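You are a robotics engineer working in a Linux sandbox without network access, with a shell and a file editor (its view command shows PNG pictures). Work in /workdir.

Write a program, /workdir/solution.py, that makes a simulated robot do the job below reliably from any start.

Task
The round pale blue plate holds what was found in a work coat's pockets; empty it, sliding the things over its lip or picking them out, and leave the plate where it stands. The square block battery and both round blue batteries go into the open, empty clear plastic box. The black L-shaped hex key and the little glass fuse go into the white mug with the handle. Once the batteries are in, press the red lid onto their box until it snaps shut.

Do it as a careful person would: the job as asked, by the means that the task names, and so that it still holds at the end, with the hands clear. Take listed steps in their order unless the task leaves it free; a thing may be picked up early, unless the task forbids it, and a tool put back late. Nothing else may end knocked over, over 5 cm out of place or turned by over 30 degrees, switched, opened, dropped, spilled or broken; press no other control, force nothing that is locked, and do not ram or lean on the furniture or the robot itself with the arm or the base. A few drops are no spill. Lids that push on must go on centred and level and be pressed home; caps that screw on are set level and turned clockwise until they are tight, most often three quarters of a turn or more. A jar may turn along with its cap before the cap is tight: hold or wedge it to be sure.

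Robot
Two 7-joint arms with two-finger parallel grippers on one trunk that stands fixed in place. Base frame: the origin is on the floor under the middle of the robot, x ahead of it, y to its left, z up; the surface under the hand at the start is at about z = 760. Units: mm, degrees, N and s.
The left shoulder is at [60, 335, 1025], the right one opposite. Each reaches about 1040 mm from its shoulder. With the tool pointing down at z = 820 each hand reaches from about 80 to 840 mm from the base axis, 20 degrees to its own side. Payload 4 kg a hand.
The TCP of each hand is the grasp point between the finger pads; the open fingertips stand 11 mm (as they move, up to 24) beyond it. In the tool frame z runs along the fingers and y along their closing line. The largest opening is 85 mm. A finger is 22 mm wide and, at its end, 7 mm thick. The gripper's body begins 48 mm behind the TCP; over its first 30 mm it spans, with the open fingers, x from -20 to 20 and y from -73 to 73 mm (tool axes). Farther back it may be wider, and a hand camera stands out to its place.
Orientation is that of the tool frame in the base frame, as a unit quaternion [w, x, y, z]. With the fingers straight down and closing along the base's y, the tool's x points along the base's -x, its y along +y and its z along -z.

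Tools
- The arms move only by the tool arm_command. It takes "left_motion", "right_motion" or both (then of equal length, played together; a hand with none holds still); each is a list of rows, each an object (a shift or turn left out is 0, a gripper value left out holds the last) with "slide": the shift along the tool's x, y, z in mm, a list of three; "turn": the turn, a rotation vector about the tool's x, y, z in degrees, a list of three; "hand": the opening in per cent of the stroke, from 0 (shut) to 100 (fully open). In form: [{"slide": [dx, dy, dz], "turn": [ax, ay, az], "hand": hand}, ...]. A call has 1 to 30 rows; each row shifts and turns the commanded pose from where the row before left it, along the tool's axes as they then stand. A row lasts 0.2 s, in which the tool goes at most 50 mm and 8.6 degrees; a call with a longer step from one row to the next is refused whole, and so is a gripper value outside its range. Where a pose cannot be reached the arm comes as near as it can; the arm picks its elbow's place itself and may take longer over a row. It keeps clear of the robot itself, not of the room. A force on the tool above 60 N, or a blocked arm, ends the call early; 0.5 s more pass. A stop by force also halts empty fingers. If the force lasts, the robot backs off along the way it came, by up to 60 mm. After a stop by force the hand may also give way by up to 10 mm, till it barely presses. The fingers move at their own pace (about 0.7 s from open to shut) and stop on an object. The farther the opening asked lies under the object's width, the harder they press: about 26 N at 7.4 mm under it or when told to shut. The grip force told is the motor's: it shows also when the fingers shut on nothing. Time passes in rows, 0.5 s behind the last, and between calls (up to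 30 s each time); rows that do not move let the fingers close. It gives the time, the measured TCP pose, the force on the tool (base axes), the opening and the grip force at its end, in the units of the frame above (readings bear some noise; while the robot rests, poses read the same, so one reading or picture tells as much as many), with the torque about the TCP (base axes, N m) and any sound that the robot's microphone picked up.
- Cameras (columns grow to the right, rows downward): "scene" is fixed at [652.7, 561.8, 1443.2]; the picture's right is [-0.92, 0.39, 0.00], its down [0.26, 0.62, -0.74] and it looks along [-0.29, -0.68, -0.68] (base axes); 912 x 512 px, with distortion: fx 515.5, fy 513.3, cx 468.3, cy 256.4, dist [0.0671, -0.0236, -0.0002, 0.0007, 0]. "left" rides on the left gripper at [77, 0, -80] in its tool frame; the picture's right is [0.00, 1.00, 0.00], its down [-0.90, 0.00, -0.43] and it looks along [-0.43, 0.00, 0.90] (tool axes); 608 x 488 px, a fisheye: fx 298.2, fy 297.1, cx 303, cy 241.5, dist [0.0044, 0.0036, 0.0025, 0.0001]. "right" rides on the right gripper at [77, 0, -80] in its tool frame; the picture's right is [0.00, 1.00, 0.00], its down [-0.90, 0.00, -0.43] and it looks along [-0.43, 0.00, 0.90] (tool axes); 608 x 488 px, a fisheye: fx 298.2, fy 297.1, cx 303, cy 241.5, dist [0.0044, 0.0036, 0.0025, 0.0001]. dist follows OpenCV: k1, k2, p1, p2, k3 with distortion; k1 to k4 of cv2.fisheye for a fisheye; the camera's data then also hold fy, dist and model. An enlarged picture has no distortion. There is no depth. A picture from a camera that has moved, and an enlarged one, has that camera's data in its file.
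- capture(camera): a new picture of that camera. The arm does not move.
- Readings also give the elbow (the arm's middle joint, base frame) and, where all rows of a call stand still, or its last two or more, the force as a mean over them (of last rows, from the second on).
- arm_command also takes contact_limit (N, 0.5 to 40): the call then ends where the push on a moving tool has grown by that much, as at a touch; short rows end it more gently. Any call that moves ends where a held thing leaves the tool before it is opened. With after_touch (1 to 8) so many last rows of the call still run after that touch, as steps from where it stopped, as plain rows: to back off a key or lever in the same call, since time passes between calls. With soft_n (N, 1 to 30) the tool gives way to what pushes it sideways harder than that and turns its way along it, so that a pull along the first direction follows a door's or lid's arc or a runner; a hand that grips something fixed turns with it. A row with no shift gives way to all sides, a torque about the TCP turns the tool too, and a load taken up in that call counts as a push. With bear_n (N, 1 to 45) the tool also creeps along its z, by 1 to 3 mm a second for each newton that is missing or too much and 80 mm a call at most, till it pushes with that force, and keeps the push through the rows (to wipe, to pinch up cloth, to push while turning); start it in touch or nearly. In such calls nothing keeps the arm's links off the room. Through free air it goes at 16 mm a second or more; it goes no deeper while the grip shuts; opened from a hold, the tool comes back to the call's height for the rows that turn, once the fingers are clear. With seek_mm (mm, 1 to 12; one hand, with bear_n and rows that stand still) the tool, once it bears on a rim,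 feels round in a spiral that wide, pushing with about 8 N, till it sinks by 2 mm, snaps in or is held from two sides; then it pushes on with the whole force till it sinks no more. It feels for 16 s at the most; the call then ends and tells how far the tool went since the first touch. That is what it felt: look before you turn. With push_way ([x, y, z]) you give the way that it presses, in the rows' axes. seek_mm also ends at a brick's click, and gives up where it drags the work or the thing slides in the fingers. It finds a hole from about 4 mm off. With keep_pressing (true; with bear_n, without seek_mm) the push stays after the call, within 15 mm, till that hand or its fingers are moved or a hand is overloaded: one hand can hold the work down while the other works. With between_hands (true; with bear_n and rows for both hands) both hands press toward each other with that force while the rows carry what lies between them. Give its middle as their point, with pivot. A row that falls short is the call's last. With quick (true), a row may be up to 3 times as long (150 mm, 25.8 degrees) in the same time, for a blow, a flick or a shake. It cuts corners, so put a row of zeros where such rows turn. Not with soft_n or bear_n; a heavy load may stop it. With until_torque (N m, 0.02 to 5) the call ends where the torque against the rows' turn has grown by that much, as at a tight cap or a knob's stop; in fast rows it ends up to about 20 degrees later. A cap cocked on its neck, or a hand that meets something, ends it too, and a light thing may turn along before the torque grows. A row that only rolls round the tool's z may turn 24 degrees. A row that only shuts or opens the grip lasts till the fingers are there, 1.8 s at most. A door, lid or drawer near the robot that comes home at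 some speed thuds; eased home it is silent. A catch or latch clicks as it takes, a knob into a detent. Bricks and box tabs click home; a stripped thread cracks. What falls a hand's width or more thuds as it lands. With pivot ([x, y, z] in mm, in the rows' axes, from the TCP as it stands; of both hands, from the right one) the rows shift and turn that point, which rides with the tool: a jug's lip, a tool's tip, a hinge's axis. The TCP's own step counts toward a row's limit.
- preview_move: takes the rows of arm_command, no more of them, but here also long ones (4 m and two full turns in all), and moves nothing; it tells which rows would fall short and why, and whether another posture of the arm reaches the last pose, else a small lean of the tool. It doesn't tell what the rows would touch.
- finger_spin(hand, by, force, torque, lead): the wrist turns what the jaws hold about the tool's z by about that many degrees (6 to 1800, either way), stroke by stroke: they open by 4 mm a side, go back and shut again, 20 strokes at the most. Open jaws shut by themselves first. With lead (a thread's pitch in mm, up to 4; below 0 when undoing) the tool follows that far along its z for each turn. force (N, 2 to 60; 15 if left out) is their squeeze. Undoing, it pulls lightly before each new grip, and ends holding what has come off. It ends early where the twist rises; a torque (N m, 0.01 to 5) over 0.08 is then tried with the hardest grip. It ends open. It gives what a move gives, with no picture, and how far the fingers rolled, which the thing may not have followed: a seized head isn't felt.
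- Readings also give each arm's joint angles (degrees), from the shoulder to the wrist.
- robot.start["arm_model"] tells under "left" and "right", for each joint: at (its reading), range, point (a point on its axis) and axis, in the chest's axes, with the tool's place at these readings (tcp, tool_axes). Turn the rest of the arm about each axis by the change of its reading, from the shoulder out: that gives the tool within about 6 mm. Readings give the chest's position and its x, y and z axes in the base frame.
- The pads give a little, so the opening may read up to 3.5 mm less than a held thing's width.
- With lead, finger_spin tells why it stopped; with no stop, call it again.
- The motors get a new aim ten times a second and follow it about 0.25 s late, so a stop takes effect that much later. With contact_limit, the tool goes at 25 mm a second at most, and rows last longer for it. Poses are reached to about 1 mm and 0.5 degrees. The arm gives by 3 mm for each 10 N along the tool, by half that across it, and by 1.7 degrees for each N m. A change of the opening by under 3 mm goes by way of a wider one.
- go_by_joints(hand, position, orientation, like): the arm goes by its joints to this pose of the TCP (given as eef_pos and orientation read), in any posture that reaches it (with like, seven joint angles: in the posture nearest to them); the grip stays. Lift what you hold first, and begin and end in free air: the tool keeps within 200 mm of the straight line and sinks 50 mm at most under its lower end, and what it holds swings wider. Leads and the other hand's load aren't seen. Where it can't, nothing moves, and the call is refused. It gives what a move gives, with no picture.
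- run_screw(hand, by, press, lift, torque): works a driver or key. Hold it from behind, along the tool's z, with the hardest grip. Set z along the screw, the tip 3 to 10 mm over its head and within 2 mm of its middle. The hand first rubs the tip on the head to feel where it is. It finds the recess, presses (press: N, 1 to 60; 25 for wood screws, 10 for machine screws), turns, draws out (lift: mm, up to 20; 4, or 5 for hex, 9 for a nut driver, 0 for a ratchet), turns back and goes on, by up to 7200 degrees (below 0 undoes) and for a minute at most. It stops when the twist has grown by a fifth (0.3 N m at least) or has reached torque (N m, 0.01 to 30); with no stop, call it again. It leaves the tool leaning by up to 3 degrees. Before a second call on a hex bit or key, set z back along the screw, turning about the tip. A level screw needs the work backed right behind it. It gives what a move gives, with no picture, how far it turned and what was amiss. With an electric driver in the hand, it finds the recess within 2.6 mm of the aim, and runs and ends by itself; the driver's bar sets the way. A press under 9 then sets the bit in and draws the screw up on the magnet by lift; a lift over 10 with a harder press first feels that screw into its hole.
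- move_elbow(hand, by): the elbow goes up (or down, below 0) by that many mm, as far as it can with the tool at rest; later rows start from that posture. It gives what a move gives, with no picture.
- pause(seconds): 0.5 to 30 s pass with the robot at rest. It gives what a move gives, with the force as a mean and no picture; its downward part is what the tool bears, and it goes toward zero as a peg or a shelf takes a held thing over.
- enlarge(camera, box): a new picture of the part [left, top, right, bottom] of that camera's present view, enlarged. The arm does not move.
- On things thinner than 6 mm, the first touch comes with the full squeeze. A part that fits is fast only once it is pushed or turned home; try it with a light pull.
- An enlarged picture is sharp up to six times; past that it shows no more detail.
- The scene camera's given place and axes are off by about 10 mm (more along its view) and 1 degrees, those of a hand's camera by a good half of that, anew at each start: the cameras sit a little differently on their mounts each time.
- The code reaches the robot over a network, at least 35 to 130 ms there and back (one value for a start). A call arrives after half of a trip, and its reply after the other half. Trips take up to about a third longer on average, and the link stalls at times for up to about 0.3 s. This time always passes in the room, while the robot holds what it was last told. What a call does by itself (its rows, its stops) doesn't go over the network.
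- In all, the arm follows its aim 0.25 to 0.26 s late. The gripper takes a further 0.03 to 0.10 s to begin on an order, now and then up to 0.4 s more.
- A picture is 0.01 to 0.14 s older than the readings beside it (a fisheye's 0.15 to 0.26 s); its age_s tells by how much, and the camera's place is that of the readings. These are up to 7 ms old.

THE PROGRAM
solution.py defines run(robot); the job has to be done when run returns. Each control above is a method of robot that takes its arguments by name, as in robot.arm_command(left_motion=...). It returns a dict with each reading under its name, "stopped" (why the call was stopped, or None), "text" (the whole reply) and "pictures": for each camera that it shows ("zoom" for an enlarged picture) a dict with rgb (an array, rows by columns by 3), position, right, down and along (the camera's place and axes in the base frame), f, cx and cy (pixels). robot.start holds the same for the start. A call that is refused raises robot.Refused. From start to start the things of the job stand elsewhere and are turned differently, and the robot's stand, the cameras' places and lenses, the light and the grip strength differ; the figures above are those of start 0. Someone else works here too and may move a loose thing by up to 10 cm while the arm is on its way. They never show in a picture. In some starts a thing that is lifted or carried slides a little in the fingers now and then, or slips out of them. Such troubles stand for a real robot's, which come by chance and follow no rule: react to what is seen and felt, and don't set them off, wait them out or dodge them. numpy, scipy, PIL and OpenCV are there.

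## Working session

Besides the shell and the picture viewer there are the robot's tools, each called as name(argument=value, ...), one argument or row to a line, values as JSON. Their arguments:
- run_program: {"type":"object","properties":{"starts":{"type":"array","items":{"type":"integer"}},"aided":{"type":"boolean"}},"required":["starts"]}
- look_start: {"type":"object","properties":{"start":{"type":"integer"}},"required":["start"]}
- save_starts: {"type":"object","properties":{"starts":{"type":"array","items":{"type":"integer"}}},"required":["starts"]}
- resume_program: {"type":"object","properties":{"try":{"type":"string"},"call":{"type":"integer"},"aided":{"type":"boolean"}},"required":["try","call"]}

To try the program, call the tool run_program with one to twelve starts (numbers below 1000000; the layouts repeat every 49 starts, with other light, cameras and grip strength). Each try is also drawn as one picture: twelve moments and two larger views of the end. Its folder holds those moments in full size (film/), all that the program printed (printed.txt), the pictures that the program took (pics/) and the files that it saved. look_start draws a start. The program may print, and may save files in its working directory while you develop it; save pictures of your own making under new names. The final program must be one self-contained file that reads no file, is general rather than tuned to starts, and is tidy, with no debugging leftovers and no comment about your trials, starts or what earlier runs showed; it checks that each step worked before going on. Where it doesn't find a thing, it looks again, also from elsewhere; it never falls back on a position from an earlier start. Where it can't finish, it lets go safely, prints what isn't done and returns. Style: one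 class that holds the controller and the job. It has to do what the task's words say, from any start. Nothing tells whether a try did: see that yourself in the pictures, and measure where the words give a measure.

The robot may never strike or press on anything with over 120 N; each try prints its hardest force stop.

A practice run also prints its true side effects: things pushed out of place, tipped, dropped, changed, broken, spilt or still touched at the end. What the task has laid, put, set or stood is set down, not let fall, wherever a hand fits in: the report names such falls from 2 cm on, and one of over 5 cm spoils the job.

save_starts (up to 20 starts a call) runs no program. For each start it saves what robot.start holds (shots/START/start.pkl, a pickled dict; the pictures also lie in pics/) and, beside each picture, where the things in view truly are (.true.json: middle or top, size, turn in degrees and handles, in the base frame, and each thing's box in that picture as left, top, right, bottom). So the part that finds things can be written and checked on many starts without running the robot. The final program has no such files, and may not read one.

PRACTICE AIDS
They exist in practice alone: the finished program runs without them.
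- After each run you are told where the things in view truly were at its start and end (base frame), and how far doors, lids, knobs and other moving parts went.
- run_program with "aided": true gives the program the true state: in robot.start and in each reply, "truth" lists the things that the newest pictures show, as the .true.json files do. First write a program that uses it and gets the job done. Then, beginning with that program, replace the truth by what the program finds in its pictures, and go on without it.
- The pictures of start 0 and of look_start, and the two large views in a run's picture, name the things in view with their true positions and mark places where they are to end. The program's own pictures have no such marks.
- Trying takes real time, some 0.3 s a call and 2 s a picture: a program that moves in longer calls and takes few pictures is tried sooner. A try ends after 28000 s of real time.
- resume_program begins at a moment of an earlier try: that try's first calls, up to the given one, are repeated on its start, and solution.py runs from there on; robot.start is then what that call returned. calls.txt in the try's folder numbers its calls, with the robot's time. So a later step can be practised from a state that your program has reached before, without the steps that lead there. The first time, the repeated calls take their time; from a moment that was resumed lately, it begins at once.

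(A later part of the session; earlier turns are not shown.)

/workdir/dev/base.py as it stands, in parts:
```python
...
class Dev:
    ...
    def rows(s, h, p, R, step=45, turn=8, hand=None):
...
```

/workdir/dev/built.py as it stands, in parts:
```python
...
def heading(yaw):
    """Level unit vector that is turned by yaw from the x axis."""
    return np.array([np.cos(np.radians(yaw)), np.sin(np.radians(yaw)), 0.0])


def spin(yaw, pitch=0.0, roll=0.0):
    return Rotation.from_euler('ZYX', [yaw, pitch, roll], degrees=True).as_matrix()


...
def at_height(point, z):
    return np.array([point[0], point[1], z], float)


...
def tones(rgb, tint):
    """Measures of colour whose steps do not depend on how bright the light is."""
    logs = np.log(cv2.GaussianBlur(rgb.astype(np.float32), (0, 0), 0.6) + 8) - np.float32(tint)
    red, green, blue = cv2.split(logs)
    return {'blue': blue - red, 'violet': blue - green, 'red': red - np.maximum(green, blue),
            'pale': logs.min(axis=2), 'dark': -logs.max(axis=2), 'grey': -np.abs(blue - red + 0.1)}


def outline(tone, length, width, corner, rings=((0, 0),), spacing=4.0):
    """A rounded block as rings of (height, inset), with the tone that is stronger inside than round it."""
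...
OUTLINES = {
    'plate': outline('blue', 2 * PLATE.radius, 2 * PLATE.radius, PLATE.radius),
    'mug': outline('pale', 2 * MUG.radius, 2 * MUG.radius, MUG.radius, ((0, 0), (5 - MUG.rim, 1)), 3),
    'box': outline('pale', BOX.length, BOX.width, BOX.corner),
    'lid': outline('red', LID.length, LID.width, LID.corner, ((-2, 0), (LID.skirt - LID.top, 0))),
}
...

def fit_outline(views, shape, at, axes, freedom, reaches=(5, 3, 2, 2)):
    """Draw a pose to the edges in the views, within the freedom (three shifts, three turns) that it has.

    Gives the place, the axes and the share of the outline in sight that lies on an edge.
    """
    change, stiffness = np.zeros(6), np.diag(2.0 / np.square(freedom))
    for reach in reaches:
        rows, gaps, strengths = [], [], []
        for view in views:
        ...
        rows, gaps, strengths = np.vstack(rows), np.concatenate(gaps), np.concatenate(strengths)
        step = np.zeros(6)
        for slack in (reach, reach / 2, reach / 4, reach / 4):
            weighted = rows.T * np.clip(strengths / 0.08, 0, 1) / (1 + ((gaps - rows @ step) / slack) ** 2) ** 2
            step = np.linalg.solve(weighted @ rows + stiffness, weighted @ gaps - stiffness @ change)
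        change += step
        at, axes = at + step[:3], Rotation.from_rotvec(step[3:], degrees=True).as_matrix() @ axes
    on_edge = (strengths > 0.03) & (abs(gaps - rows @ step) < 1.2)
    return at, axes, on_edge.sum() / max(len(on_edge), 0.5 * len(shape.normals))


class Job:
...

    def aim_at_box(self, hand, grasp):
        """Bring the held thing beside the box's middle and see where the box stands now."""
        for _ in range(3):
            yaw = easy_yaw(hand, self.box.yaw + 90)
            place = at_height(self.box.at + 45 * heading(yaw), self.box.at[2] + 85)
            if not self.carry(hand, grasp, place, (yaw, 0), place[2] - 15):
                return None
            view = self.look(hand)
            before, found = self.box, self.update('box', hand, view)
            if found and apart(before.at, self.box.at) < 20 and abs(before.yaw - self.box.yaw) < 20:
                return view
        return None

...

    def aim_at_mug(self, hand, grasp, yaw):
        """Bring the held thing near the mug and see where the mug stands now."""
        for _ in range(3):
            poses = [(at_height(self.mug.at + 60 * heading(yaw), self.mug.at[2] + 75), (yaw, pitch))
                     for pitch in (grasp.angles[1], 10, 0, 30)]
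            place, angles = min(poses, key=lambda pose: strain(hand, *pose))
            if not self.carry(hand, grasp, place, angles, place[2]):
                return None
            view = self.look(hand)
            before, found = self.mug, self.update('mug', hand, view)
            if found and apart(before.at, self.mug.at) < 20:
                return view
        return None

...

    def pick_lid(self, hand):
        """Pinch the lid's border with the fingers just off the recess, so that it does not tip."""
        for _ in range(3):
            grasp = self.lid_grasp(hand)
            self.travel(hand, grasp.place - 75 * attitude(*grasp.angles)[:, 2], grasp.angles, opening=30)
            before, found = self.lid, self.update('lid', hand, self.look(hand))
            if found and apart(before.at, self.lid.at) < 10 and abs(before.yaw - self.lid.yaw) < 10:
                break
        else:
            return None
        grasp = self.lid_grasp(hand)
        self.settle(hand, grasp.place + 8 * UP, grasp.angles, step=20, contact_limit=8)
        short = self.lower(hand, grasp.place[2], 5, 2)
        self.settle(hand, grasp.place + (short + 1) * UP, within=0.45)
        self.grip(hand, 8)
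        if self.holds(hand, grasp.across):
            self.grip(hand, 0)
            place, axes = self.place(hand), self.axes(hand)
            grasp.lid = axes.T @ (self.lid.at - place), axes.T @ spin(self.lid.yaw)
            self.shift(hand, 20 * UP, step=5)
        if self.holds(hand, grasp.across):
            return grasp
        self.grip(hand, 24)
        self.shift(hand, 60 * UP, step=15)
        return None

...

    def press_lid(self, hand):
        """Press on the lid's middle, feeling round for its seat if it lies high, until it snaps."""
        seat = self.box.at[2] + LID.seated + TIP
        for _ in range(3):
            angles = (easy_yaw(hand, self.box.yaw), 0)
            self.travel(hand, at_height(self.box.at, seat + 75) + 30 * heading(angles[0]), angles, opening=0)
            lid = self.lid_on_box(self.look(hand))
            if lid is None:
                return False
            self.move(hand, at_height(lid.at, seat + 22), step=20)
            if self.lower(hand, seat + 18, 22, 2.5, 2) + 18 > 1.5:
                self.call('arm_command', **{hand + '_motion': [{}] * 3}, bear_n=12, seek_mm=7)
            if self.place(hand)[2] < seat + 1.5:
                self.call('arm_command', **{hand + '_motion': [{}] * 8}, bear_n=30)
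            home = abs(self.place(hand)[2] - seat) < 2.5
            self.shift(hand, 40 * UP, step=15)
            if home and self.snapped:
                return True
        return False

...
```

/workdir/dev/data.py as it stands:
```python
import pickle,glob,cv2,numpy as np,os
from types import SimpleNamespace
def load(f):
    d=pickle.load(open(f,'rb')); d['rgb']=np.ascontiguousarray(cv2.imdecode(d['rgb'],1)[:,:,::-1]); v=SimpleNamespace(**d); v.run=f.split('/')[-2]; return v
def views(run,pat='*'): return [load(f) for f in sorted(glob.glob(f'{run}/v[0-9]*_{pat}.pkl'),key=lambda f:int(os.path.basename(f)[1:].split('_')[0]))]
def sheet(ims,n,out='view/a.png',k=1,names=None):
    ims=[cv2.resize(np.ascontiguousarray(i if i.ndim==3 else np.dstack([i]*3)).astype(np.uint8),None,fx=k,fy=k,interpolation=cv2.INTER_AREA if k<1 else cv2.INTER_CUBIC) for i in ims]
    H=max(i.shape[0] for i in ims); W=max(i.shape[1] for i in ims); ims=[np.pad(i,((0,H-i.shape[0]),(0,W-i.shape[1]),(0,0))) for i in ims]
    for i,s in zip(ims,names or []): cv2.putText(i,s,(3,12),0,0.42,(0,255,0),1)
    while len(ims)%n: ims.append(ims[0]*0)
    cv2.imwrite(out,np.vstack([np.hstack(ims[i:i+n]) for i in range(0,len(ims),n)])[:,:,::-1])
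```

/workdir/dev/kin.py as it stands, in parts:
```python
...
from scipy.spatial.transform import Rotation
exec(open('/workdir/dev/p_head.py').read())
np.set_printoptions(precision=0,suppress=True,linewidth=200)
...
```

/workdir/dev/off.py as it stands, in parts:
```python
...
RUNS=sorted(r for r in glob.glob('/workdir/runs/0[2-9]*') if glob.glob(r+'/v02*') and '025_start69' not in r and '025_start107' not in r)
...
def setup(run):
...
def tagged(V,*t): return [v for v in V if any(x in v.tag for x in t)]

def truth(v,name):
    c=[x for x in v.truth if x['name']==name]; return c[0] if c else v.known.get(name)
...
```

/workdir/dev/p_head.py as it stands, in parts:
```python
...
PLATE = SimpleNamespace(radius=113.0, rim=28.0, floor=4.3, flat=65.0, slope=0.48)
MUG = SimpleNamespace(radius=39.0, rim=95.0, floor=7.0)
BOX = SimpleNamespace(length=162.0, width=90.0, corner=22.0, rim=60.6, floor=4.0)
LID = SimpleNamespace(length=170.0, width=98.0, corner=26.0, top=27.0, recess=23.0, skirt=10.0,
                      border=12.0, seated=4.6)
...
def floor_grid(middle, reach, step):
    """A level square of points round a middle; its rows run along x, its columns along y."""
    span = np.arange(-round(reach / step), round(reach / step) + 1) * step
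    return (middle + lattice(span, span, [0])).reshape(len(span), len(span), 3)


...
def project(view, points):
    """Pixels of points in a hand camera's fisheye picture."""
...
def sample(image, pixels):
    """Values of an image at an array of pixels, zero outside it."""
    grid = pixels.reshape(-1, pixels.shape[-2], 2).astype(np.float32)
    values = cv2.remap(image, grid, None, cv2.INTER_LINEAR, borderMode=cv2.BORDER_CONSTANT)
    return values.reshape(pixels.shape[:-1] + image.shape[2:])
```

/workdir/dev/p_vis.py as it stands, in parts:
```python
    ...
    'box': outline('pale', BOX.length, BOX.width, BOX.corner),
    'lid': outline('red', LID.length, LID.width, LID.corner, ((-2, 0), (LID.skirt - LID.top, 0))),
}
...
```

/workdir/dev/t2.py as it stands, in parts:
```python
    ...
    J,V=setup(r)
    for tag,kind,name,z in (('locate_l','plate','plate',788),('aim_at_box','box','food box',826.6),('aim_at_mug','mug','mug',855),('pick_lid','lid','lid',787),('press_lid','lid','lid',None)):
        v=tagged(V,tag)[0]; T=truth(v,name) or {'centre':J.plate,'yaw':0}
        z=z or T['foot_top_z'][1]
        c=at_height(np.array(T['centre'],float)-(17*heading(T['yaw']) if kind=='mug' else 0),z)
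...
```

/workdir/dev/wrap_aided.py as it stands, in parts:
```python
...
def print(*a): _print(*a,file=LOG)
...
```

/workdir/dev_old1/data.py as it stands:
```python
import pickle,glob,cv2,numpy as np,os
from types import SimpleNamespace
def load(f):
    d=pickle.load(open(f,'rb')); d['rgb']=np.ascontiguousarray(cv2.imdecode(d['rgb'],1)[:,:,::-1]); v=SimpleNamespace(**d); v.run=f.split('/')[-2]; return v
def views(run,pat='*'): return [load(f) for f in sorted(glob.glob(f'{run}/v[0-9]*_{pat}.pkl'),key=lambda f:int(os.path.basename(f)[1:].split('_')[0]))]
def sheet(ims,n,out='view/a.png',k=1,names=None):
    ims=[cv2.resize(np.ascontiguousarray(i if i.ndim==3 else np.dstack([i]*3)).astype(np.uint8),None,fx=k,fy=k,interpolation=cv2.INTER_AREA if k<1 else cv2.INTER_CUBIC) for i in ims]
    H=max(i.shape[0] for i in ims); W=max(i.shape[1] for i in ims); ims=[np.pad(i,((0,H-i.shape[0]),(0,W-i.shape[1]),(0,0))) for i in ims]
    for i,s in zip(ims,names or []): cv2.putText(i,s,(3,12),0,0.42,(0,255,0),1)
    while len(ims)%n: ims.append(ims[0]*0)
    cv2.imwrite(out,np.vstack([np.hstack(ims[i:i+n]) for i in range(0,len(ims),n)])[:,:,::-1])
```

View /workdir/view/a.png

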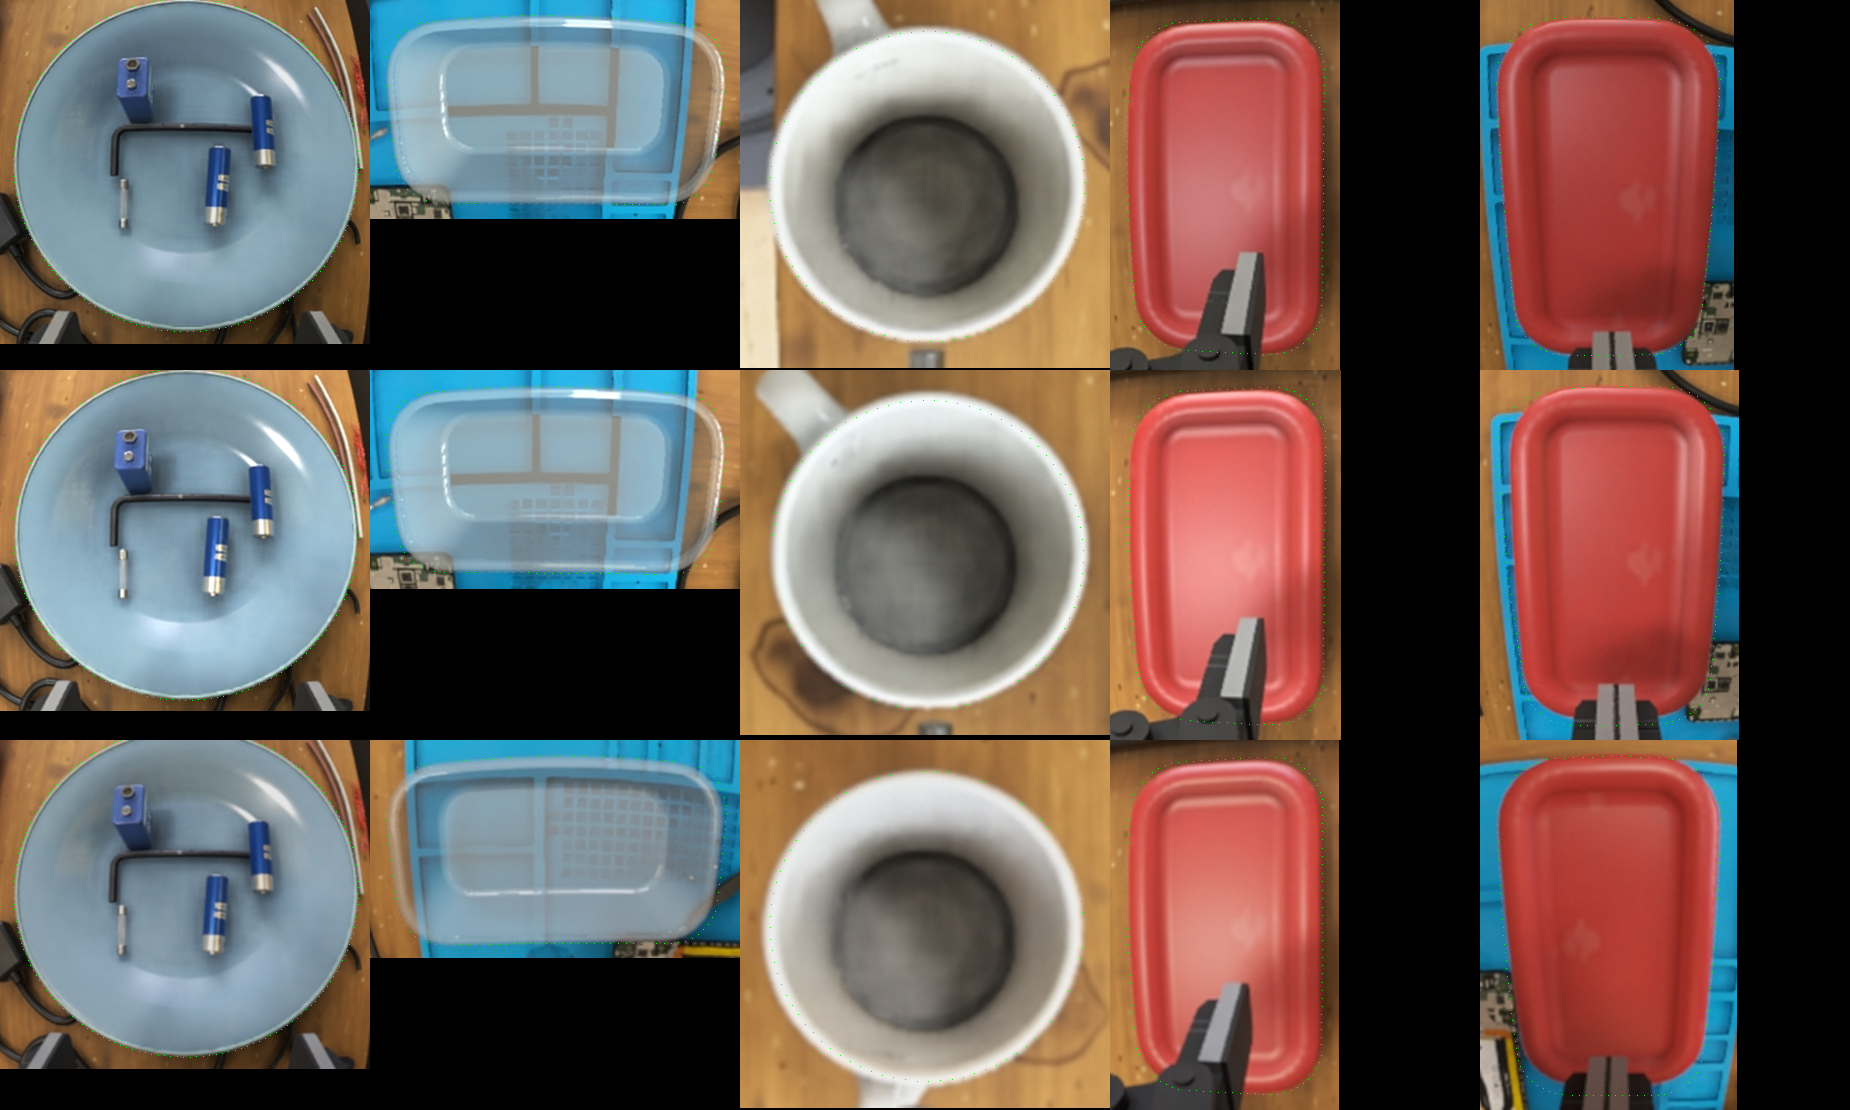

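```bash
cd /workdir/dev && cat > t3.py <<'E'
from off import *
import inspect,built
code=inspect.getsource(fit_outline).replace("return at, axes, on_edge.sum() / max(len(on_edge), 0.5 * len(shape.normals))","return at,axes,np.mean(np.where(strengths>.03,1-1/(1+((gaps-rows@step)/.7)**2),1))").replace('def fit_outline','def fit2')
exec(code)
D={'box':[],'mug':[],'lid':[],'plate':[]}
for r in RUNS:
    J,V=setup(r)
    for tags,kind,name,z in ((('locate_l',),'plate','plate',788),(('aim_at_box',),'box','food box',826.6),(('aim_at_mug','run_r'),'mug','mug',855),(('pick_lid',),'lid','lid',787),(('press_lid',),'lid','lid',None),(('survey_bench_r',),'lid','lid',787)):
      for v in tagged(V,*tags)[:1 if 'pick_lid' in tags else 2]:
        T=truth(v,name) or {'centre':J.plate,'yaw':0}
        if kind=='lid' and ('tilt' not in T or T['tilt']>0): continue
        zz=z or T['foot_top_z'][1]
        c=at_height(np.array(T['centre'],float)-(17*heading(T['yaw']) if kind=='mug' else 0),zz)
        w=SimpleNamespace(**{k:getattr(v,k) for k in('place','axes','dist','focal','centre','free','tag')}); w.tones={OUTLINES[kind].tone:v.tones[OUTLINES[kind].tone]}
        D[kind].append((w,c,T['yaw']))
def ev(kind,sh,show=False):
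    R=[(fit2([v],sh,c,spin(y),[20,20,.01,.01,.01,20],(3,2)),c,v.tag[3:8]) for v,c,y in D[kind]]
    if show:
        for t in set(r[2] for r in R):
            E=np.array([r[0][0]-r[1] for r in R if r[2]==t]); print('  ',t,len(E),E.mean(0).round(2),E.std(0).round(2),np.mean([r[0][2] for r in R if r[2]==t]).round(3))
    return np.mean([r[0][2] for r in R])
M={'plate':(lambda x:outline('blue',2*x[0],2*x[0],x[0]),[113]),
 'mug':(lambda x:outline('pale',2*x[0],2*x[0],x[0],spacing=3),[40]),
 'box':(lambda x:outline('pale',*x),[162,90,24]),
 'lid':(lambda x:outline('red',*x[:3],((x[3],x[4]),(x[5],0))),[170,98,27,-2,1,-12])}
for k,(f,x) in M.items():
    x=np.array(x,float); r=minimize(lambda x:ev(k,f(x)),x,method='Nelder-Mead',options=dict(initial_simplex=np.vstack([x,x+np.eye(len(x))*1.5]),maxfev=40*len(x),xatol=.1,fatol=.002))
    print(k,r.x.round(2).tolist(),r.fun); ev(k,f(r.x),True)
E
time python3 t3.py
```

```text
plate [112.77] 0.13684861267386303
   locat 26 [ 0.1  0.9 -0. ] [0.4 0.6 0. ] 0.137
mug [39.81] 0.13527386640454858
   aim_a 26 [ 0.4 -0.7  0. ] [0.8 1.  0. ] 0.135
box [161.22, 89.98, 26.44] 0.13836524859397706
   aim_a 26 [-0. -0. -0.] [0.2 0.3 0. ] 0.138
lid [169.3, 96.71, 30.88, -0.33, 0.16, -14.5] 0.13094583284520667
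   surve 26 [-2. -2.  0.] [0.7 0.7 0. ] 0.128
   pick_ 13 [-1.  -0.8 -0. ] [0.2 0.4 0. ] 0.105
   press 9 [-0.1 -0.1  0. ] [0.2 0.5 0. ] 0.178
real	0m31.200s
user	0m30.331s
sys	0m1.016s
```

```bash
cd /workdir/dev && grep -H "MOVED\|left the tool\|thud" ../runs/02[57]*/log.txt | grep -v 025_start69 | cut -c1-230 | head; grep -H "LID in hand\|KEY in" ../runs/02[57]*/log.txt | sed "s/'name': '[a-z ]*', //; s/'size': [^]]*], //; s/, 'handles.*}//" | cut -c9-190; python3 - <<'E'
import re
s=open('p_head.py').read()
s=s.replace("MUG = SimpleNamespace(radius=39.0","MUG = SimpleNamespace(radius=39.8").replace("length=162.0, width=90.0, corner=22.0","length=161.2, width=90.0, corner=26.5").replace("length=170.0, width=98.0, corner=26.0","length=169.5, width=97.0, corner=31.0")
open('p_head.py','w').write(s)
s=open('p_vis.py').read()
s=s.replace("((-2, 0), (LID.skirt - LID.top, 0))","((-0.5, 0), (-15, 0))")
open('p_vis.py','w').write(s)
E
cat > t4.py <<'E'
from off import *
for r in RUNS:
    J,V=setup(r); o=[r[-8:]]
    C={'aa battery':[],'block battery':[]}
    for v in tagged(V,'locate_l','pick_l','aim_at_box'):
        if 'lid' in v.tag: continue
        for x in v.truth:
            if x['name'] in C and x['centre'][2]<800:
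                px=project(v,floor_grid(np.array(x['centre'],float),12,1)); a=sample(v.tones['violet'],px); m=(a>.33)&(sample(v.free,px)>.99)
                if m.sum()>100: C[x['name']].append([*np.percentile(a[m],[50,80]),np.percentile(sample(v.tones['blue'],px)[m],70)])
    for k in C: A=np.array(C[k]); o+=[k[:5],A.min(0).round(2).tolist(),A.max(0).round(2).tolist()]
    v=tagged(V,'aim_at_box')[0]; m=(v.tones['blue']>1.3)&(v.free>0)&(v.tones['dark']<-4.5); o+=['mat',np.percentile(v.tones['violet'][m],[50,95]).round(2).tolist()]
    print(*o)
E
python3 t4.py
```

```text
../runs/025_start57/log.txt:  210.5 r grip<put_key_in_mug          [ 393.7 -274.2  855.5] [-100.  -47.   -0.] w 13.6 g 0.1 Fz 0.1 J [175 -71 105 103  63 116 -15] E 1165  heard: thud
025_start107/log.txt:LID in hand {'centre': [527.0, 279.0, 878.0], 'yaw': -91.0, 'tilt': 0, 'foot_top_z': [869.0, 887.0]} expected [524.  279.9 877.9]
025_start120/log.txt:KEY in hand {'centre': [333.0, -206.0, 904.0], 'yaw': 79.0, 'tilt': 0, 'foot_top_z': [902.0, 907.0] expected [ 340.  -206.2  904.6]
025_start120/log.txt:LID in hand {'centre': [584.0, 397.0, 877.0], 'yaw': -90.0, 'tilt': 0, 'foot_top_z': [869.0, 886.0]} expected [584.3 396.7 877.3]
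025_start133/log.txt:KEY in hand {'centre': [336.0, -213.0, 905.0], 'yaw': 80.0, 'tilt': 0, 'foot_top_z': [902.0, 908.0] expected [ 344.3 -212.4  905.1]
025_start133/log.txt:LID in hand {'centre': [586.0, 344.0, 878.0], 'yaw': -90.0, 'tilt': 0, 'foot_top_z': [870.0, 887.0]} expected [585.9 344.6 878. ]
025_start57/log.txt:KEY in hand {'centre': [357.0, -304.0, 884.0], 'yaw': 81.0, 'tilt': 36, 'foot_top_z': [854.0, 913.0] expected [ 365.4 -296.1  909.1]
025_start57/log.txt:LID in hand {'centre': [534.0, 295.0, 880.0], 'yaw': -90.0, 'tilt': 0, 'foot_top_z': [871.0, 889.0]} expected [534.7 295.3 880.4]
025_start59/log.txt:KEY in hand {'centre': [287.0, -270.0, 906.0], 'yaw': 80.0, 'tilt': 0, 'foot_top_z': [903.0, 908.0] expected [ 294.9 -269.6  906.1]
025_start59/log.txt:LID in hand {'centre': [478.0, 201.0, 880.0], 'yaw': -179.0, 'tilt': 0, 'foot_top_z': [871.0, 890.0]} expected [478.5 199.9 880.7]
025_start69/log.txt:KEY in hand {'centre': [365.0, -326.0, 909.0], 'yaw': 79.0, 'tilt': 0, 'foot_top_z': [906.0, 911.0] expected [ 374.1 -326.4  908.9]
025_start76/log.txt:KEY in hand {'centre': [428.0, -342.0, 905.0], 'yaw': 80.0, 'tilt': 1, 'foot_top_z': [902.0, 908.0] expected [ 436.3 -342.   905.3]
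025_start76/log.txt:LID in hand {'centre': [582.0, 295.0, 879.0], 'yaw': -90.0, 'tilt': 0, 'foot_top_z': [871.0, 887.0]} expected [582.7 295.8 879.1]
025_start82/log.txt:KEY in hand {'centre': [244.0, -240.0, 900.0], 'yaw': 80.0, 'tilt': 10, 'foot_top_z': [889.0, 911.0] expected [ 252.6 -239.9  899.9]
025_start82/log.txt:LID in hand {'centre': [538.0, 345.0, 879.0], 'yaw': -90.0, 'tilt': 0, 'foot_top_z': [871.0, 888.0]} expected [538.5 345.6 879.6]
027_start107/log.txt:KEY in hand {'centre': [359.0, -265.0, 905.0], 'yaw': 80.0, 'tilt': 1, 'foot_top_z': [902.0, 909.0] expected [ 366.1 -264.8  905.7]
027_start107/log.txt:LID in hand {'centre': [534.0, 346.0, 876.0], 'yaw': -90.0, 'tilt': 0, 'foot_top_z': [867.0, 884.0]} expected [533.8 346.5 875.6]
027_start69/log.txt:KEY in hand {'centre': [368.0, -321.0, 906.0], 'yaw': 80.0, 'tilt': 1, 'foot_top_z': [903.0, 909.0] expected [ 374.8 -321.8  906.4]
027_start69/log.txt:LID in hand {'centre': [559.0, 346.0, 872.0], 'yaw': -88.0, 'tilt': 3, 'foot_top_z': [861.0, 883.0]} expected [559.5 345.1 875.8]
3_start3 aa ba [0.46, 0.54, 0.94] [0.61, 0.66, 1.24] block [0.41, 0.43, 0.66] [0.46, 0.48, 0.8] mat [0.25, 0.29]
_start12 aa ba [0.49, 0.55, 1.02] [0.6, 0.64, 1.22] block [0.38, 0.41, 0.66] [0.46, 0.56, 0.84] mat [0.23, 0.29]
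_start16 aa ba [0.46, 0.53, 1.03] [0.58, 0.65, 1.2] block [0.41, 0.43, 0.67] [0.48, 0.54, 0.86] mat [0.23, 0.28]
4_start4 aa ba [0.47, 0.53, 0.91] [0.58, 0.64, 1.18] block [0.4, 0.42, 0.67] [0.47, 0.52, 0.82] mat [0.26, 0.29]
4_start8 aa ba [0.46, 0.52, 0.95] [0.59, 0.63, 1.19] block [0.41, 0.43, 0.67] [0.46, 0.53, 0.81] mat [0.25, 0.29]
start120 aa ba [0.49, 0.53, 1.01] [0.59, 0.64, 1.19] block [0.37, 0.41, 0.66] [0.47, 0.53, 0.89] mat [0.22, 0.28]
start133 aa ba [0.45, 0.52, 0.89] [0.58, 0.64, 1.18] block [0.41, 0.42, 0.67] [0.47, 0.5, 0.81] mat [0.24, 0.29]
_start57 aa ba [0.46, 0.52, 0.88] [0.58, 0.61, 1.17] block [0.41, 0.42, 0.67] [0.47, 0.55, 0.87] mat [0.24, 0.28]
_start59 aa ba [0.47, 0.56, 1.04] [0.59, 0.65, 1.35] block [0.4, 0.42, 0.64] [0.47, 0.51, 0.81] mat [0.23, 0.28]
_start76 aa ba [0.46, 0.51, 0.98] [0.58, 0.62, 1.18] block [0.41, 0.43, 0.68] [0.48, 0.53, 0.82] mat [0.24, 0.28]
_start82 aa ba [0.46, 0.53, 0.95] [0.59, 0.64, 1.2] block [0.41, 0.44, 0.68] [0.47, 0.51, 0.82] mat [0.23, 0.29]
start107 aa ba [0.46, 0.52, 0.91] [0.59, 0.61, 1.18] block [0.37, 0.39, 0.66] [0.47, 0.52, 0.8] mat [0.25, 0.28]
_start69 aa ba [0.46, 0.55, 0.98] [0.59, 0.62, 1.21] block [0.41, 0.43, 0.67] [0.47, 0.52, 0.82] mat [0.25, 0.29]
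```

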